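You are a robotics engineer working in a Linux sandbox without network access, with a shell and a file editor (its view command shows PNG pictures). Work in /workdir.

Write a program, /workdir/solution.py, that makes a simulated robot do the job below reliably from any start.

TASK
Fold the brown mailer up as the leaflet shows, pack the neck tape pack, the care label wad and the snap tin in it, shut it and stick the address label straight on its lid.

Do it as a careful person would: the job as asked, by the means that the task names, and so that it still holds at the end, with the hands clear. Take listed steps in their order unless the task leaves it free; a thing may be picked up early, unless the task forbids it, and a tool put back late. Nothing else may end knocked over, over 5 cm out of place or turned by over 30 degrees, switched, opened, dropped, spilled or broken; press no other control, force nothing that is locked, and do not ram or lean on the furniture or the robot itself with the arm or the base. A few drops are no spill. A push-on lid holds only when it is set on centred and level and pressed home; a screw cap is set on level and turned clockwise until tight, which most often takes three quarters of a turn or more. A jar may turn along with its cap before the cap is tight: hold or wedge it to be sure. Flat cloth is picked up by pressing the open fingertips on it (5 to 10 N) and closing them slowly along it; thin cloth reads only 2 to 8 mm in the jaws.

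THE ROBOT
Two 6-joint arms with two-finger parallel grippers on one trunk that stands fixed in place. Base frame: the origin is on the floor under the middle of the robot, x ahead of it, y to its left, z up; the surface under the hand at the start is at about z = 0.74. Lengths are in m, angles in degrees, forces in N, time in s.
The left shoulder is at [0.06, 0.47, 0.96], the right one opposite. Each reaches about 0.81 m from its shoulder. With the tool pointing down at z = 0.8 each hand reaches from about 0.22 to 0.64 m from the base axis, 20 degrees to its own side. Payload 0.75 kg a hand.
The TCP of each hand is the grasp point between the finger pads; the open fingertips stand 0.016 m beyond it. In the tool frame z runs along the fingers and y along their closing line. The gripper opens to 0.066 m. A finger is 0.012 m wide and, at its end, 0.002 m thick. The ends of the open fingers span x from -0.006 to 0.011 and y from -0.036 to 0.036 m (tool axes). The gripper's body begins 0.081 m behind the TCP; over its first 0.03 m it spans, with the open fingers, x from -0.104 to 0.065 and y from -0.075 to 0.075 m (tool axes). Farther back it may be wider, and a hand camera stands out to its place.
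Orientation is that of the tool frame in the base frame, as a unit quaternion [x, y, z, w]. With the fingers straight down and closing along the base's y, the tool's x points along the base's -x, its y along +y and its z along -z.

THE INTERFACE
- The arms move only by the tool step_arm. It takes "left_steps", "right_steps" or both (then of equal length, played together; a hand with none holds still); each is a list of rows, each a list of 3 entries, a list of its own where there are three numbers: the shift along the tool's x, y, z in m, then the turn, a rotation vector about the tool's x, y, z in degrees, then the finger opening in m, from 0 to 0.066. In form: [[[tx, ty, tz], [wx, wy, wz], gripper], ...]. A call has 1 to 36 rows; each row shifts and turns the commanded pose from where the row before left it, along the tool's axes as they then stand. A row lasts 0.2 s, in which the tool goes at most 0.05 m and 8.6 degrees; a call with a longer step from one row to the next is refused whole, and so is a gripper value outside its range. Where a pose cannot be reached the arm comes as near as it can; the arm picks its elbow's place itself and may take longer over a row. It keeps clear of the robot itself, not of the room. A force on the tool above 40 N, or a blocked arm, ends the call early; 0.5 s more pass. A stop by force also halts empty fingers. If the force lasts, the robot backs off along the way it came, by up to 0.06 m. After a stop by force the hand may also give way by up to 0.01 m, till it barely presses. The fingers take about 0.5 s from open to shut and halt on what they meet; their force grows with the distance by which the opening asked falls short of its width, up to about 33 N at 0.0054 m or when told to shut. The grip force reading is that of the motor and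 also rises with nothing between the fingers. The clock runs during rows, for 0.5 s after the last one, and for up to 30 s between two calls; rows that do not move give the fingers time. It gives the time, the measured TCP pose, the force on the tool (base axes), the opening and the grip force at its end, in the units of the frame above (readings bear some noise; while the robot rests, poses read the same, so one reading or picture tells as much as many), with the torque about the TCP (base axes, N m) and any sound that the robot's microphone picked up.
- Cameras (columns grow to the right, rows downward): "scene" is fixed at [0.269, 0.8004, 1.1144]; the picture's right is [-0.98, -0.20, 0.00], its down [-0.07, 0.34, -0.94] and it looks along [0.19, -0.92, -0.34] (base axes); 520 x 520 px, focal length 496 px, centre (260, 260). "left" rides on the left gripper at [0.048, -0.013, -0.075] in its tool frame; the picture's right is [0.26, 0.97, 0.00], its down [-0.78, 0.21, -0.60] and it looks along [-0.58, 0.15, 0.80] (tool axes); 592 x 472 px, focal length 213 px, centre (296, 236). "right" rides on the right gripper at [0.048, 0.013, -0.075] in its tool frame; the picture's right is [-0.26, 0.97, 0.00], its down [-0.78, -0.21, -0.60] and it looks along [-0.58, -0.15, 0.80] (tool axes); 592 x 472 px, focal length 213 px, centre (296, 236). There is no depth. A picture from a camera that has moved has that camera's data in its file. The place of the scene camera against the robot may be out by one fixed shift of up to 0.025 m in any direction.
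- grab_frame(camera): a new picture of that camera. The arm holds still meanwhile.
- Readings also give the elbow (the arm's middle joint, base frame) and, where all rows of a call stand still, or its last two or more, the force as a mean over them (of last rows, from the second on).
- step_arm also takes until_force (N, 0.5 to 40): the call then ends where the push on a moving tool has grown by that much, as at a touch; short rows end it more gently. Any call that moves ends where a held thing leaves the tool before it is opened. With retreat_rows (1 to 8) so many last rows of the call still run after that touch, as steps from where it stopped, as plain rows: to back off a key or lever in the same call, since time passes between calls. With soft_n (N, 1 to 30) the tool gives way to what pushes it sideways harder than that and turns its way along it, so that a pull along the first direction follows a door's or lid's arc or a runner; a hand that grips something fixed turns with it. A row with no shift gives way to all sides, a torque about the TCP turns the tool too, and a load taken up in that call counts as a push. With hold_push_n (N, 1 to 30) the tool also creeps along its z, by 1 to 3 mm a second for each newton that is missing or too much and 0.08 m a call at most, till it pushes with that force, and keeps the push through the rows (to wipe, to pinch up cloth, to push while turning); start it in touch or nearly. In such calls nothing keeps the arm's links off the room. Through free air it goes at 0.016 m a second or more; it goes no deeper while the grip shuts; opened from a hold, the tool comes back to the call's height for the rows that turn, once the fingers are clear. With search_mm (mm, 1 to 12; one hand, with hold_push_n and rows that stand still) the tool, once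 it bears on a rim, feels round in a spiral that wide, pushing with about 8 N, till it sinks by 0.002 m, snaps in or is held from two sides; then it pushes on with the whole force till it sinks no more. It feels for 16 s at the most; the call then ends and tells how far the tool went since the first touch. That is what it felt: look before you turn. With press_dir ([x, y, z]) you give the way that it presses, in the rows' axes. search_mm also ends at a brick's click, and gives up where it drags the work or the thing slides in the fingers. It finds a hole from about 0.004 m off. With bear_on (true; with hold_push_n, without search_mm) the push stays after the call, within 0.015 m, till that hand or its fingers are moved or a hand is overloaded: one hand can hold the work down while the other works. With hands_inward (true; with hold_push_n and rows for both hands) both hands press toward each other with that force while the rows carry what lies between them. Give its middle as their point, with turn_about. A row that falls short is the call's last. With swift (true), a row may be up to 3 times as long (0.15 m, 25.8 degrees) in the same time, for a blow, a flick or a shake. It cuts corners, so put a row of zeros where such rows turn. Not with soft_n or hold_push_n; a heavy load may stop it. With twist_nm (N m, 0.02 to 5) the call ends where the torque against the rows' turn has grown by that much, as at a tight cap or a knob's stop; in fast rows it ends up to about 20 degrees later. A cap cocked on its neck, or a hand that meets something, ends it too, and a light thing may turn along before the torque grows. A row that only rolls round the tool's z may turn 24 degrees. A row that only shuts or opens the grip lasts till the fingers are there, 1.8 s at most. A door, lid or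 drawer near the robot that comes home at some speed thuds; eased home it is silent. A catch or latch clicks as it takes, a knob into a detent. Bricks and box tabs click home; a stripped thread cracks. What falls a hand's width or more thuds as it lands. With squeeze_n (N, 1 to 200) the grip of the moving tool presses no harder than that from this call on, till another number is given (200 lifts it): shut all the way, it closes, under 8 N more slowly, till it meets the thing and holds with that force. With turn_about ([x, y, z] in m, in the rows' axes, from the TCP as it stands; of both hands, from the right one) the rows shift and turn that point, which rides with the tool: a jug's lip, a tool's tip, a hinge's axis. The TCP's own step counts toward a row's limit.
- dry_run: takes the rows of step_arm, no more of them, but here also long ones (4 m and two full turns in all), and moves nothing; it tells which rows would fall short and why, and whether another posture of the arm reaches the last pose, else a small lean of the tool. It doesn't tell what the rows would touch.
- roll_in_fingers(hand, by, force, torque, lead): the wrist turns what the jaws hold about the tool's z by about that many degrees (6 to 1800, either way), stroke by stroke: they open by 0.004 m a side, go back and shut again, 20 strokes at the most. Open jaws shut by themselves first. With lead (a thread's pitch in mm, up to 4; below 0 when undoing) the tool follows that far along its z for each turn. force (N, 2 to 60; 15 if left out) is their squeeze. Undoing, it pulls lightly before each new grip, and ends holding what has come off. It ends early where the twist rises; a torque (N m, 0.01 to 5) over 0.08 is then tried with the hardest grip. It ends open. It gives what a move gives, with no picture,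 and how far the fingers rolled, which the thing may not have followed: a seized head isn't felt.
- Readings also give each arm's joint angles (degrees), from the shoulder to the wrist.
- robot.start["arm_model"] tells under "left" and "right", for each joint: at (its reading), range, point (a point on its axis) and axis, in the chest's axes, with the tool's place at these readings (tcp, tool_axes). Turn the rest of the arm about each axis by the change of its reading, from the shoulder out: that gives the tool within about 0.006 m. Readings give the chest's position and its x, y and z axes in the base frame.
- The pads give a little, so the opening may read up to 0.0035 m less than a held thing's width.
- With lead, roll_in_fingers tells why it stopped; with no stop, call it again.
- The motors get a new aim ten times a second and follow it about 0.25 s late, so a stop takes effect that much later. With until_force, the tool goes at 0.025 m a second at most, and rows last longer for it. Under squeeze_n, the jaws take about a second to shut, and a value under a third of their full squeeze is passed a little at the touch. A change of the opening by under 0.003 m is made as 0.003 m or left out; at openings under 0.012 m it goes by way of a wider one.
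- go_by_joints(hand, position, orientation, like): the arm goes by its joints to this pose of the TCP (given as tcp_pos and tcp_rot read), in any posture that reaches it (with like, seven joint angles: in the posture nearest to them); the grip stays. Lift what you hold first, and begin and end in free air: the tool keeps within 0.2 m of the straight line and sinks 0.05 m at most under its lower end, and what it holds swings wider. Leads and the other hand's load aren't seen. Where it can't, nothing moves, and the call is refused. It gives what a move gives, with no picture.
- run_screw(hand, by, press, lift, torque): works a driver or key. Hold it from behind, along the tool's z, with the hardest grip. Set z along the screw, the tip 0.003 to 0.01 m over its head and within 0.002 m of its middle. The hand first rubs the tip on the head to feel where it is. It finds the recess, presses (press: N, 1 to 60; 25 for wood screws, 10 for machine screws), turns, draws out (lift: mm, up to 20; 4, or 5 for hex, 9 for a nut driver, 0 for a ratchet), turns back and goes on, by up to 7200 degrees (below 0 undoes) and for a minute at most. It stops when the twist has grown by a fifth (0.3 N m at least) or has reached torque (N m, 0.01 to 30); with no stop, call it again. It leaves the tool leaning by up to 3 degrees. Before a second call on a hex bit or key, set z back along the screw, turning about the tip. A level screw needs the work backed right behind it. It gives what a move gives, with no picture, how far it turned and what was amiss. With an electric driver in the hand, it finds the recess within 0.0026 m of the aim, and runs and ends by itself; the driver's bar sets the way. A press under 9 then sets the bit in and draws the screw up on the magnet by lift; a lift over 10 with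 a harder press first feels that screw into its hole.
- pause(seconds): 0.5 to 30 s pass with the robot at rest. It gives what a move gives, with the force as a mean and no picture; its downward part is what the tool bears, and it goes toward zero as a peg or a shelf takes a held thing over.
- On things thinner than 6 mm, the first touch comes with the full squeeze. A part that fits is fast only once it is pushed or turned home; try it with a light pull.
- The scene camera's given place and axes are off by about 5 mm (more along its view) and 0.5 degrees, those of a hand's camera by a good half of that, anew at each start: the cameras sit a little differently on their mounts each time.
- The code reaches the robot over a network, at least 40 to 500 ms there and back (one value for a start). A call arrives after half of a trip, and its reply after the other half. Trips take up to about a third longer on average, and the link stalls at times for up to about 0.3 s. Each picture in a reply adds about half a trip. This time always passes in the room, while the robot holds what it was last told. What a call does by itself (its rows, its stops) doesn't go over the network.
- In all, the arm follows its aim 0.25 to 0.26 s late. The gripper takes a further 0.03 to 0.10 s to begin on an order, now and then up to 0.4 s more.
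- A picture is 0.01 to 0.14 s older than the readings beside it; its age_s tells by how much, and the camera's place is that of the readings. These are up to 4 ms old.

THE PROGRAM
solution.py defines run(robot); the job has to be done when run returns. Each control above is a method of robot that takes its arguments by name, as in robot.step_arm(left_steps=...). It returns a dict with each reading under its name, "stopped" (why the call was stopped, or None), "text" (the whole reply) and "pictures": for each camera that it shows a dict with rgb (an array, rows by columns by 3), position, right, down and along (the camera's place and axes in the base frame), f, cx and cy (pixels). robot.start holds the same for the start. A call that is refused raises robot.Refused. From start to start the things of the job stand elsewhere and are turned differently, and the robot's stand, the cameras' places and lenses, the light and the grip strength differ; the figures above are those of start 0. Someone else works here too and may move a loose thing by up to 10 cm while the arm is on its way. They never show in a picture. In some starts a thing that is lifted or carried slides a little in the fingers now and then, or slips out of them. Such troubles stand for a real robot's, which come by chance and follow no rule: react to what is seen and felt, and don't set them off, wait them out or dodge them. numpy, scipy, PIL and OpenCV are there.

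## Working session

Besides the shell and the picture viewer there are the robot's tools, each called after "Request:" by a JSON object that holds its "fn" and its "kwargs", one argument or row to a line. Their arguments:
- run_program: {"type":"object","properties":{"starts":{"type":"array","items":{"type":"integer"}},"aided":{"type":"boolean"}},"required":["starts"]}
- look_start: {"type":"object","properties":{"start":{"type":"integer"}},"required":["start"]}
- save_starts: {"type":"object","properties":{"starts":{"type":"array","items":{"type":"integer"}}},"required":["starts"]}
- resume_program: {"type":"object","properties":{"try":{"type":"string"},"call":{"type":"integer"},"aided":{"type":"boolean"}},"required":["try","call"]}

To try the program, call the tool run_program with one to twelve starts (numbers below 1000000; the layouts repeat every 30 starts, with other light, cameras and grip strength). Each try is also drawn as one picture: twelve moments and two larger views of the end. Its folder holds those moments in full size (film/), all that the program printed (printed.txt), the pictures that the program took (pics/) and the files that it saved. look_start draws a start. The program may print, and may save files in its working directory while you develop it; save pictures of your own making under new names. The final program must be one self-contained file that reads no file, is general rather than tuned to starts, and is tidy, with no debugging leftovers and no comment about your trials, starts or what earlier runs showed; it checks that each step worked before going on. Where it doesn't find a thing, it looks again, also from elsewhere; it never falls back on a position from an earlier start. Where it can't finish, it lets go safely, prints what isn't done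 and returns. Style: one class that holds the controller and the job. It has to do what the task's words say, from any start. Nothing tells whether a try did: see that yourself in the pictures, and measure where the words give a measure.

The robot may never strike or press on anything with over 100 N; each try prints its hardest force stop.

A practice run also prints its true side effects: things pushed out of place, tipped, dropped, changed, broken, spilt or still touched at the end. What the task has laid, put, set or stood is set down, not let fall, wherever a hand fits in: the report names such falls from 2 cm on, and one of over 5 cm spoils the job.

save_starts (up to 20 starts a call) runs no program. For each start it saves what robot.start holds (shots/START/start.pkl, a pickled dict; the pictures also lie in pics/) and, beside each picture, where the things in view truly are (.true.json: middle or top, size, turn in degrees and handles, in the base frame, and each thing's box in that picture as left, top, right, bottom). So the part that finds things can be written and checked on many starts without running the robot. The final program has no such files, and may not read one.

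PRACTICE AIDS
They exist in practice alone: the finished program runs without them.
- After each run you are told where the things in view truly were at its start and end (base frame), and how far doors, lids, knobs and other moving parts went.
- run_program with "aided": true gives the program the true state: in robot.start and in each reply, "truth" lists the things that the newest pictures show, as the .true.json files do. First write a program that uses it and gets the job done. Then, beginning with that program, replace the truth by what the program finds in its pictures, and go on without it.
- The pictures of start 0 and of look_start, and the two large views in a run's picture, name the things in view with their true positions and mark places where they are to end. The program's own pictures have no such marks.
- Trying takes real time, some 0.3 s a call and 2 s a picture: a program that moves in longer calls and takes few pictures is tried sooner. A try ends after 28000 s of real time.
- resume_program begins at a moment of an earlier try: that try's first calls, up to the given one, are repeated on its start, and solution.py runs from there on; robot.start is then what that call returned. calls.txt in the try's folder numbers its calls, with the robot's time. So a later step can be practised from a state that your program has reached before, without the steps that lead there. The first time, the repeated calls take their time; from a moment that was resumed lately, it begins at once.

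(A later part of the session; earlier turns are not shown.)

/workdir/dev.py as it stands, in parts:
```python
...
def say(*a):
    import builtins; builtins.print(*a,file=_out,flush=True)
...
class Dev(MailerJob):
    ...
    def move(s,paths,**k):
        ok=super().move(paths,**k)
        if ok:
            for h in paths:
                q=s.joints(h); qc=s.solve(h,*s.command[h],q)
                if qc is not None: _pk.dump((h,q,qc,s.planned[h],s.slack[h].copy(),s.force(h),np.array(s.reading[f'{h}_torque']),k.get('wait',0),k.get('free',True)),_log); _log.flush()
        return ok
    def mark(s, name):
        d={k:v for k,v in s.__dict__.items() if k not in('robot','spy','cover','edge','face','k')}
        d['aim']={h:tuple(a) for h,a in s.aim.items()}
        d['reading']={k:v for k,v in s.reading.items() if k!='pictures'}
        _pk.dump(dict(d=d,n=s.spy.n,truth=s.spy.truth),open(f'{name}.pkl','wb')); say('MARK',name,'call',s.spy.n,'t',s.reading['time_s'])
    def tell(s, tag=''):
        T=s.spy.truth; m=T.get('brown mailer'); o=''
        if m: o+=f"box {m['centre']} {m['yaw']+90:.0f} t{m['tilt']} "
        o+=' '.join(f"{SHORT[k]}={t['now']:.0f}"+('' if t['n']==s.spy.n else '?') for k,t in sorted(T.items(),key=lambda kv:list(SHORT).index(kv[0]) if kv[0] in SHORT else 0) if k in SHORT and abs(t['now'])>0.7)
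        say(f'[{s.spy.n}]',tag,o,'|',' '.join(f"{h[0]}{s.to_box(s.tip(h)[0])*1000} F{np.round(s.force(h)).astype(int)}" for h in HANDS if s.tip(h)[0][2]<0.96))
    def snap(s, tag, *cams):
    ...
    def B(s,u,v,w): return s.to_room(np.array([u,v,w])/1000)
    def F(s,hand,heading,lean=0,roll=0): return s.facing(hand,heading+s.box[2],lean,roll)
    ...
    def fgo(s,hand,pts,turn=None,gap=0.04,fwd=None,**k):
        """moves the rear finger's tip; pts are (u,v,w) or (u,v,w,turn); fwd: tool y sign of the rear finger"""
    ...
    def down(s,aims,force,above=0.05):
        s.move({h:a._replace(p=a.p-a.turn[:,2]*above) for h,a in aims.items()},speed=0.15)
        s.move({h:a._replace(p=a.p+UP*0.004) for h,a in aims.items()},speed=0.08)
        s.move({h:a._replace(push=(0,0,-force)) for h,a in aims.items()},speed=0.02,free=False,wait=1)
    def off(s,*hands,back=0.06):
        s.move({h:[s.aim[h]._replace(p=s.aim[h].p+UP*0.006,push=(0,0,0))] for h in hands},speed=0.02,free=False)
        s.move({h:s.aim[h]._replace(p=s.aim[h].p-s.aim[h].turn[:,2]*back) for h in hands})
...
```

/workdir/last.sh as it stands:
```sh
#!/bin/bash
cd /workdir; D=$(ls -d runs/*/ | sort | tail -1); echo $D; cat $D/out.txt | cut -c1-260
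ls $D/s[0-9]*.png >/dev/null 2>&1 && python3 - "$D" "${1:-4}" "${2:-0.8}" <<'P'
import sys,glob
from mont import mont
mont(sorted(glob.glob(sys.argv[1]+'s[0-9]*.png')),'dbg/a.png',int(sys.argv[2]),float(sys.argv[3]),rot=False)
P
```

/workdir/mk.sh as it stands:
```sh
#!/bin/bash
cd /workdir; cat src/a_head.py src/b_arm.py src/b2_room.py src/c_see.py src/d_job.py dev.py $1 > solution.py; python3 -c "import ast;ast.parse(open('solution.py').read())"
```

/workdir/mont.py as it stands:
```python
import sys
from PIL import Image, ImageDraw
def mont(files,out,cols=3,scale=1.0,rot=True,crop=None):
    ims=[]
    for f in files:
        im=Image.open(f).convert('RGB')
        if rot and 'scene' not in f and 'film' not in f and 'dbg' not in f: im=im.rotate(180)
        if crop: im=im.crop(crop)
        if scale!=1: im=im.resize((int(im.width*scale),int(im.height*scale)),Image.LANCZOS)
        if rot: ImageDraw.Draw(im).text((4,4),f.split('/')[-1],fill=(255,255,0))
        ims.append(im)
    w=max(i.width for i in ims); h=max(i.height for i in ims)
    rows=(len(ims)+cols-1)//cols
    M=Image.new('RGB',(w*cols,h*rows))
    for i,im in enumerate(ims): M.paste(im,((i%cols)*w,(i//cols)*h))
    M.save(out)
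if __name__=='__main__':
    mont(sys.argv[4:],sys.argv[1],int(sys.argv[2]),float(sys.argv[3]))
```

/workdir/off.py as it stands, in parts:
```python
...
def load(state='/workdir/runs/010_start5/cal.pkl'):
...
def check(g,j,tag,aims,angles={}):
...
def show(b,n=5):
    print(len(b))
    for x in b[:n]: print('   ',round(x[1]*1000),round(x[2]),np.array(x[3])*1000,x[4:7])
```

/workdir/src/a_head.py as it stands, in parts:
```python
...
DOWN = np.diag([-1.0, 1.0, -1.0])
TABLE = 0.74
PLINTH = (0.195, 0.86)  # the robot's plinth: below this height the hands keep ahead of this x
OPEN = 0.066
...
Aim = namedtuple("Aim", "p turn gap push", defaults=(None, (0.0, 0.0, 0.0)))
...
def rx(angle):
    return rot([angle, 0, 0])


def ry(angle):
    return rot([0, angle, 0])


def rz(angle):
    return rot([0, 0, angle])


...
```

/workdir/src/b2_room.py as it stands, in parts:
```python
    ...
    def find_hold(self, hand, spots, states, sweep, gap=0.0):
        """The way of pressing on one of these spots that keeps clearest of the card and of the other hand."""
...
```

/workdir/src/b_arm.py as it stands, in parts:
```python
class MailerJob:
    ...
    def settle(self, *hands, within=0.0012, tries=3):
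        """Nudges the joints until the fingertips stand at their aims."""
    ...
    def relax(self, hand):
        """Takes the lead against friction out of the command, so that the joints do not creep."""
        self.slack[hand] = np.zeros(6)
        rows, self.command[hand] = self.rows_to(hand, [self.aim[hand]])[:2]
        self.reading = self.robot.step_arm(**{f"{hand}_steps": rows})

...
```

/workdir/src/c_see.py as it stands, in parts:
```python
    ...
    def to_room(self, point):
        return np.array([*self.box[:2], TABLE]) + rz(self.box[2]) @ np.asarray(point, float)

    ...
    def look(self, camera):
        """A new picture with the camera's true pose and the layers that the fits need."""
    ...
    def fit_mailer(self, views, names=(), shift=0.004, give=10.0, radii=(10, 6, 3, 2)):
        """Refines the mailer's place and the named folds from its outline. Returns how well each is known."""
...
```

```bash
cd /workdir && ./last.sh 5 0.55 | cut -c1-120
```

```text
runs/029_start5/
    finger [155.5 173.8  70.7] [-8.1  0.6  2.4]
    finger [154.7  64.9  68.5] [-8.6  4.8  3.4]
[112] 50 box [0.38, 0.036, 0.741] 1 t0 B=53 lw=25 | l[110.3  53.5 113. ] F[10 -4 -4] r[-24.4 -70.8   5.6] F[ 3  4 16]
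[114] 60 box [0.38, 0.036, 0.741] 1 t0 B=63 lw=25 | l[ 88.9  54.7 120.8] F[10 -3 -4] r[-24.4 -70.8   5.6] F[ 2  4 17]
[116] 70 box [0.38, 0.036, 0.741] 1 t0 B=72 L=1 lw=25 | l[ 67.2  57.1 125.7] F[10 -4 -4] r[-24.4 -70.8   5.6] F[ 2  4 18
[118] 85 box [0.38, 0.036, 0.741] 1 t0 B=85 L=2 lw=25 | l[ 35.7  61.5 126. ] F[ 9 -4 -5] r[-24.5 -70.9   5.5] F[ 2  1 18
[120] 100 box [0.38, 0.036, 0.741] 1 t0 B=99 L=3 lw=25 | l[  4.3  66.  118.9] F[ 9 -4 -4] r[-24.6 -71.    5.4] F[ 1  1 1
[122] 92 box [0.38, 0.036, 0.741] 1 t0 B=92 L=3 lw=25 | l[ 21.   63.3 123.4] F[-4  3  2] r[-24.7 -71.    5.3] F[ 1  0 17
[124] 84 box [0.38, 0.036, 0.741] 1 t0 B=84 L=3 lw=25 | l[ 37.1  62.7 126.8] F[-7  3  2] r[-24.7 -71.    5.3] F[ 2  0 19
[126] 76 box [0.38, 0.036, 0.741] 1 t0 B=76 L=3 lw=25 | l[ 55.3  61.5 126. ] F[-7  4  2] r[-24.7 -71.    5.3] F[ 2  2 17
[128] 68 box [0.38, 0.036, 0.741] 1 t0 B=69 L=3 lw=25 | l[ 72.6  58.6 123.9] F[-8  3  1] r[-24.7 -71.    5.3] F[ 1  1 18
[130] 60 box [0.38, 0.036, 0.741] 1 t0 B=62 L=2 lw=25 | l[ 89.2  56.5 119.9] F[-4  3  2] r[-24.7 -71.    5.3] F[ 2  2 18
[132] 50 box [0.38, 0.036, 0.741] 1 t0 B=52 L=1 lw=25 | l[109.1  55.2 111.2] F[-8  4  2] r[-24.3 -71.3   5.3] F[ 1  0 16
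[134] 60 box [0.38, 0.036, 0.741] 1 t0 B=62 L=1 lw=25 | l[ 87.4  58.2 117.3] F[ 9 -4 -4] r[-24.3 -71.3   5.3] F[ 1  0 18
[136] 75 box [0.38, 0.036, 0.741] 1 t0 B=76 L=1 lw=25 | l[ 56.7  60.5 126.4] F[ 9 -4 -4] r[-24.3 -71.3   5.3] F[ 2  1 17
[138] 90 box [0.38, 0.036, 0.741] 1 t0 B=89 L=2 lw=25 | l[ 26.6  62.4 125.2] F[10 -4 -5] r[-24.8 -71.1   5.3] F[ 1  0 18
[140] 105 box [0.38, 0.036, 0.741] 1 t0 B=103 L=3 lw=25 | l[ -4.6  66.7 116.7] F[ 9 -3 -6] r[-24.8 -71.1   5.3] F[ 0  1 
[142] 118 box [0.38, 0.036, 0.741] 1 t0 B=118 L=4 lw=25 | l[-31.3  66.3 105.2] F[ 8 -3 -5] r[-24.8 -71.1   5.3] F[ 0  1 
[144] 105 box [0.38, 0.036, 0.741] 1 t0 B=105 L=4 lw=25 | l[ -7.1  66.4 114.9] F[-6  3  3] r[-24.8 -71.1   5.3] F[ 1  1 
[146] 95 box [0.38, 0.036, 0.741] 1 t0 B=95 L=4 lw=25 | l[ 12.3  63.3 122.4] F[-6  2  2] r[-24.8 -71.1   5.3] F[ 2  0 17
[148] 85 box [0.38, 0.036, 0.741] 1 t0 B=86 L=3 lw=25 | l[ 33.8  61.6 126.6] F[-5  3  2] r[-24.8 -71.1   5.3] F[ 1  0 18
[150] 75 box [0.38, 0.036, 0.741] 1 t0 B=76 L=2 lw=25 | l[ 56.   58.4 125.8] F[-8  3  2] r[-24.8 -71.1   5.3] F[ 1  0 18
[152] 65 box [0.38, 0.036, 0.741] 1 t0 B=66 L=2 lw=25 | l[ 78.   56.2 122.7] F[-8  3  1] r[-24.8 -71.1   5.3] F[ 2  1 18
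[154] wait box [0.38, 0.036, 0.741] 1 t0 B=66 L=2 lw=25 | l[ 78.   56.2 122.7] F[-8  3  1] r[-24.8 -71.1   5.3] F[ 2  1 
    finger [113.8 169.8 102.5] [ 7.9 -3.4 -4.4]
[156] out box [0.38, 0.036, 0.741] 1 t0 B=57 L=2? lw=25 | l[ 87.  159.5 119. ] F[ 8 -3 -4] r[-24.8 -71.1   5.3] F[ 1  2 
[159] off box [0.38, 0.036, 0.741] 1 t0 B=57? L=2? lw=25 | l[ 86.7 160.5 119.3] F[ 7 -2 -4] r[-63.7 -77.2  54.6] F[ 4  8
```

```bash
cd /workdir && cat > t1.py <<'E'
from off import *
g,j=load('/workdir/runs/028_start5/drag.pkl'); globals().update({k:g[k] for k in('rz','ry','rx','DOWN','Aim')})
j.angles['back']=43
def fin(p,R,gap=40,s=1): return Aim(j.B(*p)-s*R[:,1]*gap/2000,R,gap/1000)
for V,side,roll in((40,20,-90),(40,25,90),(40,10,90),(-30,0,90)):
  R=ry(-7)@rx(-side)@DOWN@rz(roll)
  def fr(a): return fin((-56.6-60*np.cos(np.radians(a)),V,2+60*np.sin(np.radians(a))),R,40,-np.sign(R[0,1]))
  check(g,j,f'{V} {side} {roll}',{'left':fr(0)},j.angles)
  for top in (60,90):
    show(j.find_hold('right',[(u,(V-dv)/1000,0.005) for u in (0.0,0.03) for dv in (0,20)],[{'front':a} for a in (0,30,60,top)],[fr(a) for a in (0,30,60,top)]),3)
E
python3 t1.py
```

```text
40 20 -90: l q=[ 58  30 114  19  17 128] ease=9 low=22  | 
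0
0
40 25 90: l q=[ 56  30 117  46  12 -81] ease=4 low=18 front:18 | 
7
    12 11 [30. 20.  5.] (90, 30, -180)
    9 16 [ 0. 20.  5.] (90, 42, 30)
    9 16 [ 0. 20.  5.] (90, 42, 120)
2
    9 13 [30. 20.  5.] (90, 42, -150)
    9 13 [30. 20.  5.] (90, 42, 30)
40 10 90: l q=[ 60  32 106  -2  30 -30] ease=22 low=24  | 
0
0
-30 0 90: l q=[ 66  46  78  -7  54 -21] ease=22 low=28  | 
2
    13 14 [ 30. -50.   5.] (110, 42, 150)
    9 20 [ 30. -50.   5.] (90, 42, -180)
0
```

```bash
cd /workdir && cat > e16.py <<'E'
def run(robot):
    j=Dev(robot,'/workdir/runs/028_start5/drag.pkl'); j.angles.update(back=43,lid=0)
    j.down({'right':Aim(j.B(-5,-45,4),j.F('right',50,15,-120),0)},20); j.relax('right')
    R=rz(j.box[2])@ry(-10)@rx(-15)@DOWN@rz(-90); V=45; D=6; H=5; w0=3
    def go(pts,gap=0.04,**k): return j.fgo('left',pts,R,gap,1,**k)
    go([(-125,V,60)]); v=j.snap('pre','left'); j.fit_mailer(v); say(j.box*(1000,1000,1))
    go([(-125,V,w0+5)]); j.settle('left')
    go([(-125,V,w0),(-125,V,w0,None,(0,0,-D))],speed=0.02,free=False,wait=1); w0=j.fin[2]
    go([(-117.5,V,w0,None,(H,0,-D))],speed=0.02,free=False,wait=1)
    def arc(a,h=0,d=0,r=50): return (-56.6-r*np.cos(np.radians(a)),V,w0+r*np.sin(np.radians(a)),None,h*np.array([np.cos(np.radians(a)),0,-np.sin(np.radians(a))])-(0,0,d))
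    go([arc(0,H,D*.6,60.5),arc(0,H,D*.3,60),arc(0,H,0,59.5),arc(3,H,0,59),arc(10,H,0,58),arc(20,H,0,57)],speed=0.05,free=False); j.snap('f20','left')
    go([arc(30,H/2,r=55),arc(40,r=52)]+[arc(a) for a in (50,60)],speed=0.05,free=False); j.snap('f60','left')
    if j.spy.truth['front wall']['now']<20: return
    def test(top,wait=0,gap=0.066):
        a0=j.spy.truth['front wall']['now']
        go([arc(a) for a in np.linspace(min(a0,top),top,6)],gap,speed=0.08,wait=1); j.look('left'); j.tell(f'at {top}')
        if wait: j.robot.pause(seconds=wait)
        go([arc(a) for a in np.linspace(top,top*0.35,6)],gap,speed=0.08,wait=3); j.look('left'); j.tell(f'   rest')
    test(60); test(60,20); test(85)
    j.off('right'); j.down({'right':Aim(j.B(0,-150,4),j.F('right',80,20,-90),0)},10); j.relax('right'); j.mark('f85')
    test(100); test(120); test(120); test(120,20); test(140); j.snap('140','left','scene'); test(160); test(170); j.snap('170','left','scene')
    j.robot.pause(seconds=30); j.snap('wait','left'); j.mark('f170')
E
./mk.sh e16.py
```

```text
(no output)
```

Request:
{"fn": "resume_program", "kwargs": {
  "try": "028_start5",
  "call": 104,
  "aided": true
}}

```text
start 5: the program ran to its end; ended at 177 s after 15 calls; force stops 0; side effects: tp box is still touched; picture: runs/030_start5/film.png
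truly, at the start (base frame, m): brown mailer middle [0.35, 0.013, 0.741], turned -90.0 degrees; neck tape pack middle [0.432, 0.344, 0.756], turned 131.0 degrees; brown mailer inside top [0.354, 0.013, 0.743], turned -90.0 degrees; care label wad middle [0.531, 0.441, 0.757], turned 138.0 degrees; snap tin middle [0.48, 0.397, 0.757], turned 134.0 degrees; address label middle [0.355, -0.283, 0.816], turned -94.0 degrees; brown mailer front wall middle [0.263, 0.013, 0.741], turned to 0.0 degrees (shut 90.0, open 0.0); brown mailer right front ear middle [0.263, -0.102, 0.741], turned to -0.0 degrees (shut 90.0, open 0.0); trim board middle [0.481, 0.392, 0.744], turned 134.0 degrees; brown mailer right outer wall middle [0.35, -0.112, 0.741], turned to -0.0 degrees (shut 90.0, open 0.0); brown mailer left front ear middle [0.264, 0.128, 0.741], turned to -0.0 degrees (shut 90.0, open 0.0); brown mailer right wall top middle [0.35, -0.147, 0.741], turned to 0.0 degrees (shut 90.0, open 0.0); brown mailer back wall middle [0.439, 0.013, 0.741], turned to -0.0 degrees (shut 90.0, open 0.0); brown mailer left outer wall middle [0.351, 0.138, 0.741], turned to -0.0 degrees (shut 90.0, open 0.0); brown mailer right back ear middle [0.437, -0.102, 0.741], turned to 0.0 degrees (shut 90.0, open 0.0); brown mailer right inner wall middle [0.35, -0.181, 0.741], turned to 0.0 degrees (shut 90.0, open 0.0)
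truly, at the end (base frame, m): brown mailer middle [0.384, 0.034, 0.741], turned -91.0 degrees; neck tape pack middle [0.432, 0.344, 0.756], turned 131.0 degrees; brown mailer inside top [0.388, 0.034, 0.743], turned -91.0 degrees; care label wad middle [0.531, 0.441, 0.757], turned 138.0 degrees; address label middle [0.355, -0.283, 0.816], turned -94.0 degrees; brown mailer right outer wall middle [0.381, -0.09, 0.742], turned to 0.0 degrees (shut 90.0, open 0.0); brown mailer front wall middle [0.296, 0.037, 0.741], turned to 0.0 degrees (shut 90.0, open 0.0); brown mailer left front ear middle [0.3, 0.152, 0.742], turned to 0.0 degrees (shut 90.0, open 0.0); brown mailer back wall middle [0.464, 0.032, 0.762], turned to 41.3 degrees (shut 90.0, open 0.0); brown mailer right front ear middle [0.294, -0.078, 0.742], turned to 0.0 degrees (shut 90.0, open 0.0); brown mailer right back ear middle [0.46, -0.082, 0.761], turned to 0.0 degrees (shut 90.0, open 0.0); brown mailer right wall top middle [0.38, -0.125, 0.742], turned to 0.3 degrees (shut 90.0, open 0.0); brown mailer left outer wall middle [0.387, 0.159, 0.742], turned to 0.0 degrees (shut 90.0, open 0.0); brown mailer left wall top middle [0.388, 0.194, 0.742], turned to 0.2 degrees (shut 90.0, open 0.0); brown mailer right inner wall middle [0.379, -0.16, 0.742], turned to -0.0 degrees (shut 90.0, open 0.0); brown mailer left back ear middle [0.466, 0.147, 0.761], turned to 0.0 degrees (shut 90.0, open 0.0)
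truly, parts that move: brown mailer front wall turns from 90 (shut) to 0 (open) degrees: 0 at the start, 0 to 0 on the way, 0 at the end; brown mailer right front ear turns from 90 (shut) to 0 (open) degrees: -0 at the start, -0 to -0 on the way, 0 at the end; brown mailer right outer wall turns from 90 (shut) to 0 (open) degrees: -0 at the start, -0 to -0 on the way, 0 at the end; brown mailer left front ear turns from 90 (shut) to 0 (open) degrees: -0 at the start, -0 to -0 on the way, 0 at the end; brown mailer right wall top turns from 90 (shut) to 0 (open) degrees: 0 at the start, 0 to 0.3 on the way, 0.3 at the end; brown mailer back wall turns from 90 (shut) to 0 (open) degrees: -0 at the start, -0 to 41.3 on the way, 41.3 at the end; brown mailer left outer wall turns from 90 (shut) to 0 (open) degrees: -0 at the start, -0 to -0 on the way, 0 at the end; brown mailer right back ear turns from 90 (shut) to 0 (open) degrees: 0 at the start, 0 to 0 on the way, 0 at the end
```

```bash
cd /workdir && ./last.sh 4 0.5 | grep -v '^    finger' | cut -c1-130
```

```text
runs/030_start5/
[110] pre box [0.38, 0.036, 0.741] 1 t0 B=41 lw=25? | l[-105.6   45.7   61.9] F[-3  7  2] r[ -4.6 -46.6   5.4] F[ 3  6 20]
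[383.8  37.9   0.6]
[117] f20 box [0.384, 0.034, 0.741] -1 t0 B=41 lw=25? | l[-79.1  47.3  26. ] F[-2  2 -4] r[ -4.7 -48.5   5.3] F[ 3  4 23]
[119] f60 box [0.384, 0.034, 0.741] -1 t0 B=41 lw=25? | l[-59.1  46.2  49.1] F[-2  1 -5] r[ -4.7 -48.5   5.3] F[ 3  6 22]
```

View /workdir/dbg/a.png

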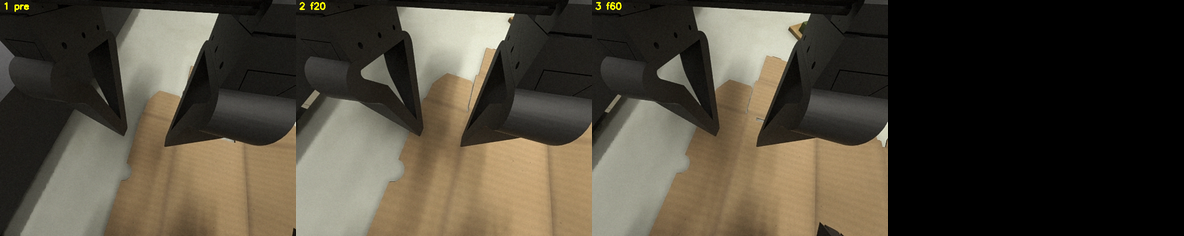

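```bash
cd /workdir && grep finger runs/030_start5/out.txt; cat > e16.py <<'E'
def run(robot):
    j=Dev(robot,'/workdir/runs/028_start5/drag.pkl'); j.angles.update(back=43,lid=0)
    j.down({'right':Aim(j.B(-5,-45,4),j.F('right',50,15,-120),0)},20); j.relax('right')
    R=rz(j.box[2])@ry(-10)@rx(-15)@DOWN@rz(-90); V=45; D=6; H=5; w0=3
    def go(pts,gap=0.04,**k): return j.fgo('left',pts,R,gap,1,**k)
    def st(tag):
        v=j.look('left'); b=j.box.copy(); j.fit_mailer([v]); e=(j.to_room((-0.1196,V/1000,0))-np.r_[b[:2],TABLE])@rz(b[2])*1000; j.box=b
        say(tag,'front',j.spy.truth['front wall']['now'],'edge',e[0].round(1))
        cv2.imwrite(f's{j.spy.n:03d}.png',cv2.resize(v['rgb'][::-1,::-1,::-1][190:330,170:330],None,fx=3,fy=3,interpolation=cv2.INTER_CUBIC))
    go([(-125,V,60)]); v=j.snap('pre','left'); j.fit_mailer(v); say(j.box*(1000,1000,1))
    go([(-125,V,w0+5)]); j.settle('left')
    go([(-125,V,w0),(-125,V,w0,None,(0,0,-D))],speed=0.02,free=False,wait=1); w0=j.fin[2]; st('down')
    go([(-117.5,V,w0,None,(H,0,-D))],speed=0.02,free=False,wait=1); st('in')
    def arc(a,h=0,d=0,r=50): return (-56.6-r*np.cos(np.radians(a)),V,w0+r*np.sin(np.radians(a)),None,h*np.array([np.cos(np.radians(a)),0,-np.sin(np.radians(a))])-(0,0,d))
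    for i,p in enumerate([arc(0,H,D*.5,60.5),arc(0,H,0,59.5),arc(2,H,0,59),arc(4,H,0,59),arc(7,H,0,58),arc(10,H,0,58),arc(15,H,0,57)]):
        go([p],speed=0.05,free=False); st(i)
E
./mk.sh e16.py
```

```text
    finger [-125.3   45.6   58.6] [-3.3  6.7  1.5]
    finger [-124.4   43.8    7.7] [ 0.7 -1.2  3.6]
    finger [-128.3   47.6    1.6] [ 4.6 -7.  11. ]
    finger [-118.    46.8    1.5] [-14.2   9.1  12.4]
    finger [-98.7  47.4  22.1] [-1.6  2.2 -4.4]
    finger [-78.8  46.5  45.5] [-1.9  1.4 -4.9]
```

Request:
{"fn": "resume_program", "kwargs": {
  "try": "028_start5",
  "call": 104,
  "aided": true
}}

```text
start 5: the program ran to its end; ended at 184 s after 28 calls; force stops 0; side effects: tp box is still touched; picture: runs/031_start5/film.png
truly, at the start (base frame, m): brown mailer middle [0.35, 0.013, 0.741], turned -90.0 degrees; neck tape pack middle [0.432, 0.344, 0.756], turned 131.0 degrees; brown mailer inside top [0.354, 0.013, 0.743], turned -90.0 degrees; care label wad middle [0.531, 0.441, 0.757], turned 138.0 degrees; snap tin middle [0.48, 0.397, 0.757], turned 134.0 degrees; address label middle [0.355, -0.283, 0.816], turned -94.0 degrees; brown mailer front wall middle [0.263, 0.013, 0.741], turned to 0.0 degrees (shut 90.0, open 0.0); brown mailer right front ear middle [0.263, -0.102, 0.741], turned to -0.0 degrees (shut 90.0, open 0.0); trim board middle [0.481, 0.392, 0.744], turned 134.0 degrees; brown mailer right outer wall middle [0.35, -0.112, 0.741], turned to -0.0 degrees (shut 90.0, open 0.0); brown mailer left front ear middle [0.264, 0.128, 0.741], turned to -0.0 degrees (shut 90.0, open 0.0); brown mailer right wall top middle [0.35, -0.147, 0.741], turned to 0.0 degrees (shut 90.0, open 0.0); brown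 mailer back wall middle [0.439, 0.013, 0.741], turned to -0.0 degrees (shut 90.0, open 0.0); brown mailer left outer wall middle [0.351, 0.138, 0.741], turned to -0.0 degrees (shut 90.0, open 0.0); brown mailer right back ear middle [0.437, -0.102, 0.741], turned to 0.0 degrees (shut 90.0, open 0.0); brown mailer right inner wall middle [0.35, -0.181, 0.741], turned to 0.0 degrees (shut 90.0, open 0.0)
truly, at the end (base frame, m): brown mailer middle [0.384, 0.034, 0.741], turned -92.0 degrees; brown mailer inside top [0.388, 0.033, 0.743], turned -92.0 degrees; care label wad middle [0.531, 0.441, 0.757], turned 138.0 degrees; address label middle [0.355, -0.283, 0.816], turned -94.0 degrees; brown mailer front wall middle [0.297, 0.037, 0.742], turned to 1.2 degrees (shut 90.0, open 0.0); brown mailer left front ear middle [0.302, 0.151, 0.742], turned to 0.0 degrees (shut 90.0, open 0.0); brown mailer right outer wall middle [0.38, -0.091, 0.742], turned to 0.0 degrees (shut 90.0, open 0.0); brown mailer back wall middle [0.465, 0.031, 0.762], turned to 41.2 degrees (shut 90.0, open 0.0); brown mailer right front ear middle [0.294, -0.078, 0.742], turned to 0.0 degrees (shut 90.0, open 0.0); brown mailer right back ear middle [0.46, -0.084, 0.761], turned to 0.0 degrees (shut 90.0, open 0.0); brown mailer right wall top middle [0.379, -0.126, 0.742], turned to 0.3 degrees (shut 90.0, open 0.0); brown mailer left outer wall middle [0.389, 0.159, 0.742], turned to 0.0 degrees (shut 90.0, open 0.0); brown mailer left wall top middle [0.39, 0.193, 0.742], turned to 0.2 degrees (shut 90.0, open 0.0); brown mailer right inner wall middle [0.378, -0.16, 0.742], turned to -0.0 degrees (shut 90.0, open 0.0); brown mailer left inner wall middle [0.391, 0.228, 0.742], turned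 to -0.0 degrees (shut 90.0, open 0.0); brown mailer lid middle [0.53, 0.029, 0.819], turned to -0.1 degrees (shut 90.0, open 0.0)
truly, parts that move: brown mailer front wall turns from 90 (shut) to 0 (open) degrees: 0 at the start, 0 to 1.2 on the way, 1.2 at the end; brown mailer right front ear turns from 90 (shut) to 0 (open) degrees: -0 at the start, -0 to -0 on the way, 0 at the end; brown mailer right outer wall turns from 90 (shut) to 0 (open) degrees: -0 at the start, -0 to -0 on the way, 0 at the end; brown mailer left front ear turns from 90 (shut) to 0 (open) degrees: -0 at the start, -0 to -0 on the way, 0 at the end; brown mailer right wall top turns from 90 (shut) to 0 (open) degrees: 0 at the start, 0 to 0.3 on the way, 0.3 at the end; brown mailer back wall turns from 90 (shut) to 0 (open) degrees: -0 at the start, -0 to 41.3 on the way, 41.2 at the end; brown mailer left outer wall turns from 90 (shut) to 0 (open) degrees: -0 at the start, -0 to -0 on the way, 0 at the end; brown mailer right back ear turns from 90 (shut) to 0 (open) degrees: 0 at the start, 0 to 0 on the way, 0 at the end
```

```bash
cd /workdir && rm $(ls -d runs/*/ | sort | tail -1)s001.png; ./last.sh 5 0.7 | cut -c1-130
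```

```text
runs/031_start5/
    finger [-126.1   44.5   58.4] [-3.7  6.5  1.5]
[110] pre box [0.38, 0.036, 0.741] 1 t0 B=41 lw=25? | l[-106.4   44.6   61.6] F[-4  6  2] r[ -4.6 -46.5   5.4] F[ 3  5 20]
[383.7  38.    0.6]
    finger [-123.8   43.6    8.3] [ 1.3 -1.1  3.5]
    finger [-125.2   47.8    1.7] [ 1.8 -3.4 12.3]
down front 0.0 edge -119.4
    finger [-118.7   47.4    1.5] [-11.7   7.1  12.6]
in front 0.0 edge -119.1
    finger [-117.7   47.2    1.6] [-9.7  4.  -3.6]
0 front 0.0 edge -117.9
    finger [-116.1   47.8    2.2] [-8.3  3.3 -3.6]
1 front 0.3 edge -117.1
    finger [-115.1   47.7    2.8] [-6.9 -1.7 -4.9]
2 front 0.5 edge -116.3
    finger [-114.6   47.9    2.9] [-5.6 -1.8 -6. ]
3 front 0.7 edge -116.0
    finger [-104.1   49.4   10.7] [-0.8  2.1 -4.5]
4 front 1.2 edge -113.5
    finger [-103.7   49.1   12.5] [-1.1  1.9 -5.7]
5 front 1.2 edge -113.6
    finger [-102.5   50.    15.8] [-0.6  1.5 -5.5]
6 front 1.2 edge -113.6
```

View /workdir/dbg/a.png

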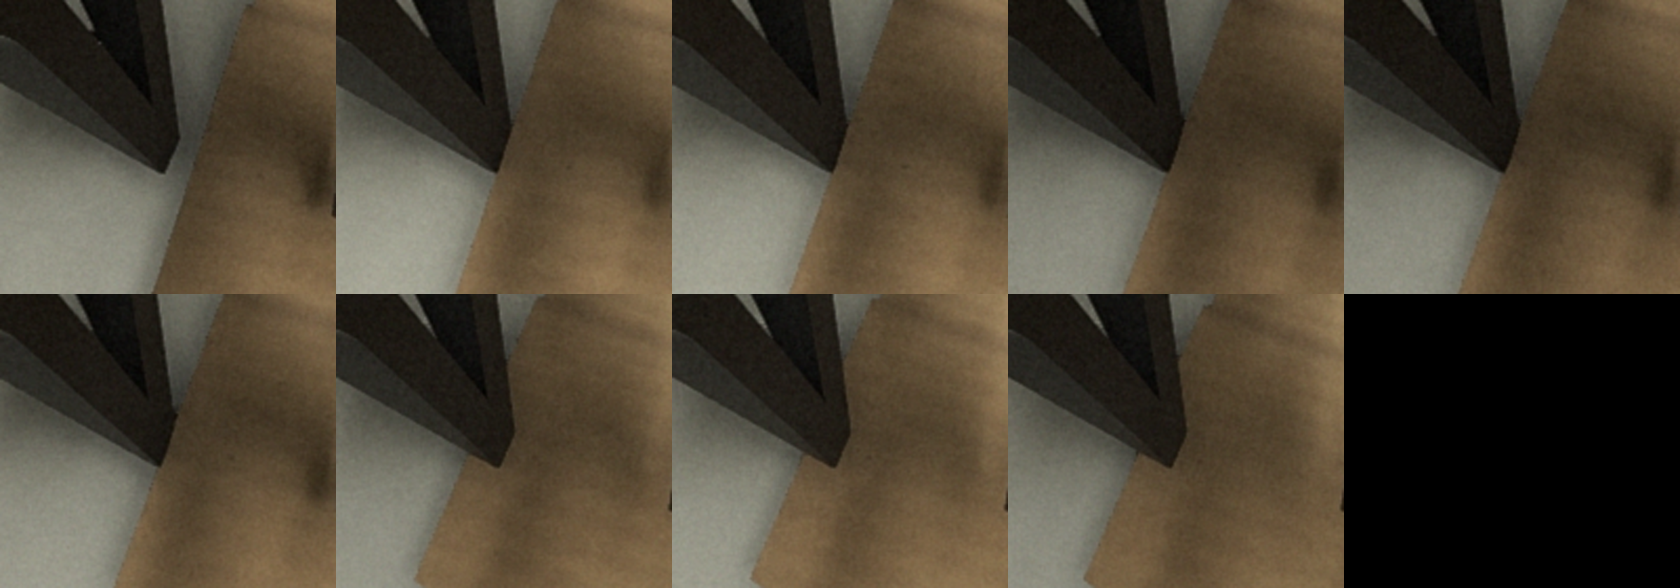

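```bash
cd /workdir && cat > t1.py <<'E'
from off import *
g,j=load('/workdir/runs/028_start5/drag.pkl'); globals().update({k:g[k] for k in('rz','ry','rx','DOWN','Aim')})
j.angles['back']=43
def fin(p,R,gap=40,s=1): return Aim(j.B(*p)-s*R[:,1]*gap/2000,R,gap/1000)
for V,side,roll in((45,0,90),):
  R=ry(-10)@rx(-side)@DOWN@rz(roll)
  def fr(a): return fin((-56.6-60*np.cos(np.radians(a)),V,2+60*np.sin(np.radians(a))),R,40,-np.sign(R[0,1]))
  check(g,j,f'{V} {side} {roll} {R[:,1]}',{'left':fr(0)},j.angles)
  for top in (60,90):
    show(j.find_hold('right',[(u,(V-dv)/1000,0.005) for u in (0.0,0.03) for dv in (40,60)],[{'front':a} for a in (0,30,60,top)],[fr(a) for a in (0,30,60,top)]),3)
E
python3 t1.py
```

```text
45 0 90 [1.  0.  0.2]: l q=[ 64  35 100 -13  42 -18] ease=-1 low=27  | 
24
    18 16 [ 30. -15.   5.] (90, 30, -180)
    15 16 [ 30. -15.   5.] (90, 30, 150)
    13 20 [  0. -15.   5.] (90, 42, 150)
7
    8 20 [  0. -15.   5.] (90, 42, 90)
    9 17 [ 30. -15.   5.] (90, 42, -150)
    9 17 [ 30. -15.   5.] (90, 42, 30)
```

```bash
cd /workdir && sed -i 's/PLINTH = (0.195/PLINTH = (0.184/' src/a_head.py && cat > e16.py <<'E'
def run(robot):
    j=Dev(robot,'/workdir/runs/028_start5/drag.pkl'); j.angles.update(back=43,lid=0)
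    j.down({'right':Aim(j.B(30,-15,4),j.F('right',90,30,-180),0)},20); j.relax('right')
    V=45; D=6
    for lean,H,over in ((10,4,2),(0,5,2),(10,8,2),(18,5,4)):
        say('variant',lean,H)
        R=rz(j.box[2])@ry(-lean)@DOWN@rz(90); w0=1
        def go(pts,gap=0.04,**k): return j.fgo('left',pts,R,gap,-1,**k)
        go([(-125,V,60)]); j.fit_mailer([j.look('left')]); say(j.box*(1000,1000,1))
        go([(-124,V,w0+5)]); j.settle('left')
        go([(-124,V,w0),(-124,V,w0,None,(0,0,-D))],speed=0.02,free=False,wait=1); w0=j.fin[2]
        go([(-118.5,V,w0,None,(H,0,-D))],speed=0.02,free=False,wait=1)
        def arc(a,h=0,d=0,r=50): return (-56.6-r*np.cos(np.radians(a)),V,w0+r*np.sin(np.radians(a)),None,h*np.array([np.cos(np.radians(a)),0,-np.sin(np.radians(a))])-(0,0,d))
        go([arc(0,H,0,61),arc(15,H,0,62-over),arc(30,H*.7,0,60-over),arc(45,0,0,54)],speed=0.1,free=False); j.snap('f45','left')
        if j.spy.truth['front wall']['now']>20: break
    else: return
    def test(top,wait=0,gap=0.066):
        a0=j.spy.truth['front wall']['now']
        go([arc(a) for a in np.linspace(min(a0,top),top,6)],gap,speed=0.08,wait=1); j.look('left'); j.tell(f'at {top}')
        if wait: j.robot.pause(seconds=wait)
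        go([arc(a) for a in np.linspace(top,top*0.3,6)],gap,speed=0.08,wait=3); j.look('left'); j.tell(f'   rest')
    test(60,0,0.04); test(60,20,0.04); test(80,0,0.04)
    j.off('right'); j.down({'right':Aim(j.B(0,-170,4),j.F('right',80,20,-90),0)},10); j.relax('right'); j.mark('f85')
    test(100); test(120); test(120); test(120,20); test(140); j.snap('140','left','scene'); test(160); test(170); j.snap('170','left','scene')
    j.robot.pause(seconds=30); j.snap('wait','left'); j.mark('f170')
E
./mk.sh e16.py
```

```text
(no output)
```

Request:
{"fn": "resume_program", "kwargs": {
  "try": "028_start5",
  "call": 104,
  "aided": true
}}

```text
start 5: the program ran to its end; ended at 204 s after 42 calls; force stops 0; side effects: tp box is still touched; picture: runs/032_start5/film.png
truly, at the start (base frame, m): brown mailer middle [0.35, 0.013, 0.741], turned -90.0 degrees; neck tape pack middle [0.432, 0.344, 0.756], turned 131.0 degrees; brown mailer inside top [0.354, 0.013, 0.743], turned -90.0 degrees; care label wad middle [0.531, 0.441, 0.757], turned 138.0 degrees; snap tin middle [0.48, 0.397, 0.757], turned 134.0 degrees; address label middle [0.355, -0.283, 0.816], turned -94.0 degrees; brown mailer front wall middle [0.263, 0.013, 0.741], turned to 0.0 degrees (shut 90.0, open 0.0); brown mailer right front ear middle [0.263, -0.102, 0.741], turned to -0.0 degrees (shut 90.0, open 0.0); trim board middle [0.481, 0.392, 0.744], turned 134.0 degrees; brown mailer right outer wall middle [0.35, -0.112, 0.741], turned to -0.0 degrees (shut 90.0, open 0.0); brown mailer left front ear middle [0.264, 0.128, 0.741], turned to -0.0 degrees (shut 90.0, open 0.0); brown mailer right wall top middle [0.35, -0.147, 0.741], turned to 0.0 degrees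 (shut 90.0, open 0.0); brown mailer back wall middle [0.439, 0.013, 0.741], turned to -0.0 degrees (shut 90.0, open 0.0); brown mailer left outer wall middle [0.351, 0.138, 0.741], turned to -0.0 degrees (shut 90.0, open 0.0); brown mailer right back ear middle [0.437, -0.102, 0.741], turned to 0.0 degrees (shut 90.0, open 0.0); brown mailer right inner wall middle [0.35, -0.181, 0.741], turned to 0.0 degrees (shut 90.0, open 0.0)
truly, at the end (base frame, m): brown mailer middle [0.388, 0.034, 0.741], turned -93.0 degrees; neck tape pack middle [0.432, 0.344, 0.756], turned 131.0 degrees; brown mailer inside top [0.392, 0.034, 0.743], turned -93.0 degrees; care label wad middle [0.531, 0.441, 0.757], turned 138.0 degrees; snap tin middle [0.48, 0.397, 0.757], turned 134.0 degrees; address label middle [0.355, -0.283, 0.816], turned -94.0 degrees; brown mailer back wall middle [0.468, 0.03, 0.763], turned to 41.7 degrees (shut 90.0, open 0.0); brown mailer front wall middle [0.3, 0.039, 0.742], turned to 0.1 degrees (shut 90.0, open 0.0); brown mailer left front ear middle [0.307, 0.154, 0.742], turned to 0.0 degrees (shut 90.0, open 0.0); brown mailer right back ear middle [0.461, -0.085, 0.762], turned to 0.0 degrees (shut 90.0, open 0.0); brown mailer right outer wall middle [0.381, -0.091, 0.742], turned to 0.0 degrees (shut 90.0, open 0.0); brown mailer left outer wall middle [0.394, 0.159, 0.742], turned to 0.1 degrees (shut 90.0, open 0.0); brown mailer lid middle [0.532, 0.027, 0.82], turned to -0.2 degrees (shut 90.0, open 0.0); brown mailer right wall top middle [0.379, -0.125, 0.742], turned to 0.3 degrees (shut 90.0, open 0.0); brown mailer right front ear middle [0.295, -0.076, 0.742], turned to 0.0 degrees (shut 90.0, open 0.0); brown mailer left back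 ear middle [0.473, 0.145, 0.762], turned to 0.0 degrees (shut 90.0, open 0.0)
truly, parts that move: brown mailer front wall turns from 90 (shut) to 0 (open) degrees: 0 at the start, 0 to 0.3 on the way, 0.1 at the end; brown mailer right front ear turns from 90 (shut) to 0 (open) degrees: -0 at the start, -0 to -0 on the way, 0 at the end; brown mailer right outer wall turns from 90 (shut) to 0 (open) degrees: -0 at the start, -0 to -0 on the way, 0 at the end; brown mailer left front ear turns from 90 (shut) to 0 (open) degrees: -0 at the start, -0 to -0 on the way, 0 at the end; brown mailer right wall top turns from 90 (shut) to 0 (open) degrees: 0 at the start, 0 to 0.3 on the way, 0.3 at the end; brown mailer back wall turns from 90 (shut) to 0 (open) degrees: -0 at the start, -0 to 41.7 on the way, 41.7 at the end; brown mailer left outer wall turns from 90 (shut) to 0 (open) degrees: -0 at the start, -0 to 0.1 on the way, 0.1 at the end; brown mailer right back ear turns from 90 (shut) to 0 (open) degrees: 0 at the start, 0 to 0 on the way, 0 at the end
```

```bash
cd /workdir && ./last.sh 4 0.5 | cut -c1-130
```

```text
runs/032_start5/
variant 10 4
    finger [-123.7   48.9   60.7] [-3.2  7.2  1.2]
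[383.3  37.1   0.6]
    finger [-124.    47.3    3.8] [-0.4  0.6  3.4]
    finger [-122.4   46.2    1.1] [ 0.7 -1.2 14.2]
    finger [-118.6   45.7    1. ] [-12.9  11.5  11.7]
    finger [-92.7  45.4  39.1] [-0.7  1.5 -5.3]
[118] f45 box [0.382, 0.035, 0.741] 0 t0 B=42 lw=25? | l[-73.   45.6  42.6] F[-1  2 -5] r[ 29.9 -17.3   6.4] F[ 4  5 23]
variant 0 5
    finger [-122.7   46.1   62.4] [-0.4  1.1 -4.9]
[385.1  36.9  -0.3]
    finger [-122.9   49.6    6.1] [-0.6  1.1  3. ]
    finger [-123.8   44.3    3.4] [ 0.8 -0.9 20.9]
    finger [-118.3   45.5    3.3] [-10.6   5.9   2.2]
    finger [-95.3  45.2  40.8] [-1.3  1.2 -4.7]
[127] f45 box [0.382, 0.035, 0.741] -1 t0 B=42 lw=25? | l[-75.3  45.5  40.8] F[-1  1 -5] r[ 28.8 -17.1   6.1] F[ 2  3 23]
variant 10 8
    finger [-124.9   41.5   60.1] [ 3.9 -9.  -2.2]
[385.5  37.3  -0.5]
    finger [-124.1   44.5    7.8] [ 0.  -1.1  2.9]
    finger [-125.4   43.1    0.8] [ 2.9 -3.7 14.5]
    finger [-118.    42.2    1. ] [-16.9  12.   15.2]
    finger [-96.2  43.5  36. ] [-1.3  2.  -4.4]
[137] f45 box [0.386, 0.035, 0.741] -3 t0 B=42 lw=25? | l[-76.6  43.6  39.5] F[-1  2 -4] r[ 30.6 -18.9   6.7] F[ 4  3 22]
variant 18 5
    finger [-125.7   45.5   56.1] [ 4.1 -8.3 -2.8]
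[389.9  36.8  -2.5]
    finger [-125.6   44.7    6.7] [ 0.2 -2.9  2.3]
  text 143 left hand out of reach, approached as far as the arm can: row 3 (row 3: the arm would meet the robot's body; short by 0
    finger [-123.7   44.4    0.9] [ 2.3 -5.5  9.6]
    finger [-118.8   41.8    1.6] [-13.4  12.    7.5]
    finger [-92.5  37.7  44.1] [-0.8  0.5 -5.6]
[146] f45 box [0.388, 0.034, 0.741] -3 t0 B=42 lw=25? | l[-73.5  38.5  50.5] F[-1  0 -6] r[ 27.5 -18.1   6.5] F[ 3  1 23]
```

```bash
cd /workdir && cat > t1.py <<'E'
from off import *
g,j=load('/workdir/runs/028_start5/drag.pkl'); globals().update({k:g[k] for k in('rz','ry','rx','DOWN','Aim')})
def lid(a,r=100,v=45,roll=0):
    lean=np.interp(a,(40,90,170),(72,62,35)); hd=np.interp(a,(40,90,130,170),(-97,-110,-110,-100))
    return Aim(j.B(56.6+r*np.cos(np.radians(a))+3*np.sin(np.radians(a)),v,1.5+r*np.sin(np.radians(a))-3*np.cos(np.radians(a))),j.F('left',hd,lean,roll),0)
for roll in (0,):
  for a in(30,45,60,90,120,150,172): check(g,j,f'{roll} {a}',{'left':lid(a,roll=roll)},{'back':max(a,42),'lid':3,'left wing':25})
show(j.find_hold('right',[(0,-0.175,0.005)],[{'back':a} for a in (80,105,130,150,170)],[lid(a) for a in (50,80,105,170)]),3)
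E
python3 t1.py
```

```text
0 30: l q=[  20   62   68   85   69 -129] ease=6 low=13 left wing:2 lid:3 | 
0 45: l q=[  21   57   73   84   69 -129] ease=11 low=36 left wing:2 lid:2 | 
0 60: l q=[  22   53   76   79   69 -127] ease=15 low=57 lid:1 left wing:2 | 
0 90: l q=[  25   45   83   71   70 -125] ease=23 low=83 left wing:2 lid:3 | 
0 120: l q=[  30   37   95   66   59 -124] ease=31 low=90 left wing:5 lid:5 | 
0 150: l q=[  37   33  105   64   44 -119] ease=35 low=63 lid:10 left wing:11 | 
0 172: l q=[  41   35  108   63   34 -113] ease=26 low=31 lid:17 left wing:17 | 
116
    20 23 [   0. -175.    5.] (90, 30, -180)
    20 23 [   0. -175.    5.] (90, 30, 90)
    19 29 [   0. -175.    5.] (110, 30, -180)
```

```bash
cd /workdir && cat > e17.py <<'E'
def run(robot):
    j=Dev(robot,'/workdir/runs/028_start5/drag.pkl'); j.angles.update(back=43,lid=0)
    def lid(a,r=100,v=45,roll=0):
        lean=np.interp(a,(40,90,170),(72,62,35)); hd=np.interp(a,(40,90,130,170),(-97,-110,-110,-100))
        return Aim(j.B(56.6+r*np.cos(np.radians(a))+3*np.sin(np.radians(a)),v,1.5+r*np.sin(np.radians(a))-3*np.cos(np.radians(a))),j.F('left',hd,lean,roll),0)
    j.down({'right':Aim(j.B(0,-180,4),j.F('right',90,30,90),0)},12); j.relax('right')
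    j.move({'left':[lid(40,v=180),lid(36,r=110,v=180),lid(36,r=110)]})
    def test(top,wait=0):
        a0=j.spy.truth['back wall']['now']
        j.move({'left':[lid(a) for a in np.linspace(a0,top,8)]},speed=0.1,wait=1); j.look('scene'); j.look('left'); j.tell(f'at {top}')
        if wait: j.robot.pause(seconds=wait)
        j.move({'left':[lid(a) for a in np.linspace(top,45,8)]},speed=0.1,wait=3); j.look('scene'); j.look('left'); j.tell(f'   rest')
    test(118); test(118); test(118,25); test(135); test(150); test(165); j.snap('165','scene'); test(174); test(174,25); j.snap('174','scene')
    j.robot.pause(seconds=30); j.snap('wait','scene'); j.mark('b174')
E
./mk.sh e17.py
```

```text
(no output)
```

Request:
{"fn": "resume_program", "kwargs": {
  "try": "028_start5",
  "call": 104,
  "aided": true
}}

```text
start 5: the program ran to its end; ended at 316 s after 59 calls; force stops 2, the hardest at 43 N; side effects: none; picture: runs/033_start5/film.png
truly, at the start (base frame, m): brown mailer middle [0.35, 0.013, 0.741], turned -90.0 degrees; neck tape pack middle [0.432, 0.344, 0.756], turned 131.0 degrees; brown mailer inside top [0.354, 0.013, 0.743], turned -90.0 degrees; care label wad middle [0.531, 0.441, 0.757], turned 138.0 degrees; snap tin middle [0.48, 0.397, 0.757], turned 134.0 degrees; address label middle [0.355, -0.283, 0.816], turned -94.0 degrees; brown mailer front wall middle [0.263, 0.013, 0.741], turned to 0.0 degrees (shut 90.0, open 0.0); brown mailer right front ear middle [0.263, -0.102, 0.741], turned to -0.0 degrees (shut 90.0, open 0.0); trim board middle [0.481, 0.392, 0.744], turned 134.0 degrees; brown mailer right outer wall middle [0.35, -0.112, 0.741], turned to -0.0 degrees (shut 90.0, open 0.0); brown mailer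 left front ear middle [0.264, 0.128, 0.741], turned to -0.0 degrees (shut 90.0, open 0.0); brown mailer right wall top middle [0.35, -0.147, 0.741], turned to 0.0 degrees (shut 90.0, open 0.0); brown mailer back wall middle [0.439, 0.013, 0.741], turned to -0.0 degrees (shut 90.0, open 0.0); brown mailer left outer wall middle [0.351, 0.138, 0.741], turned to -0.0 degrees (shut 90.0, open 0.0); brown mailer right back ear middle [0.437, -0.102, 0.741], turned to 0.0 degrees (shut 90.0, open 0.0); brown mailer right inner wall middle [0.35, -0.181, 0.741], turned to 0.0 degrees (shut 90.0, open 0.0)
truly, at the end (base frame, m): brown mailer middle [0.24, -0.035, 0.742], turned -63.0 degrees; brown mailer inside top [0.244, -0.033, 0.743], turned -63.0 degrees; address label middle [0.355, -0.283, 0.815], turned -94.0 degrees; brown mailer right back ear middle [0.362, -0.102, 0.763], turned to -0.9 degrees (shut 90.0, open 0.0); brown mailer right lid wing middle [0.404, -0.069, 0.833], turned to 0.0 degrees (shut 90.0, open 0.0); brown mailer right inner wall middle [0.329, -0.208, 0.742], turned to 0.2 degrees (shut 90.0, open 0.0); brown mailer right wall top middle [0.313, -0.177, 0.742], turned to 0.1 degrees (shut 90.0, open 0.0); brown mailer right outer wall middle [0.297, -0.146, 0.742], turned to 0.4 degrees (shut 90.0, open 0.0); label feeder middle [0.416, -0.287, 0.777], turned -94.0 degrees; brown mailer tuck flap middle [0.396, 0.045, 0.902], turned to 0.6 degrees (shut 90.0, open 0.0); brown mailer lid middle [0.356, 0.025, 0.833], turned to 11.3 degrees (shut 90.0, open 0.0); brown mailer back wall middle [0.31, 0.001, 0.764], turned to 45.8 degrees (shut 90.0, open 0.0); brown mailer right front ear middle [0.216, -0.177, 0.742], turned to 1.1 degrees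 (shut 90.0, open 0.0); brown mailer left lid wing middle [0.302, 0.113, 0.838], turned to 25.0 degrees (shut 90.0, open 0.0); mailer leaflet middle [0.744, -0.001, 0.873], turned -90.0 degrees; brown mailer front wall middle [0.162, -0.075, 0.742], turned to -0.0 degrees (shut 90.0, open 0.0)
truly, parts that move: brown mailer front wall turns from 90 (shut) to 0 (open) degrees: 0 at the start, 0 to 0 on the way, -0 at the end; brown mailer right front ear turns from 90 (shut) to 0 (open) degrees: -0 at the start, -0 to 1.2 on the way, 1.1 at the end; brown mailer right outer wall turns from 90 (shut) to 0 (open) degrees: -0 at the start, -0 to 2.3 on the way, 0.4 at the end; brown mailer left front ear turns from 90 (shut) to 0 (open) degrees: -0 at the start, -0 to -0 on the way, 0 at the end; brown mailer right wall top turns from 90 (shut) to 0 (open) degrees: 0 at the start, 0 to 2.7 on the way, 0.1 at the end; brown mailer back wall turns from 90 (shut) to 0 (open) degrees: -0 at the start, -0 to 59.5 on the way, 45.8 at the end; brown mailer left outer wall turns from 90 (shut) to 0 (open) degrees: -0 at the start, -0 to -0 on the way, -0 at the end; brown mailer right back ear turns from 90 (shut) to 0 (open) degrees: 0 at the start, -1 to 0 on the way, -0.9 at the end
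```

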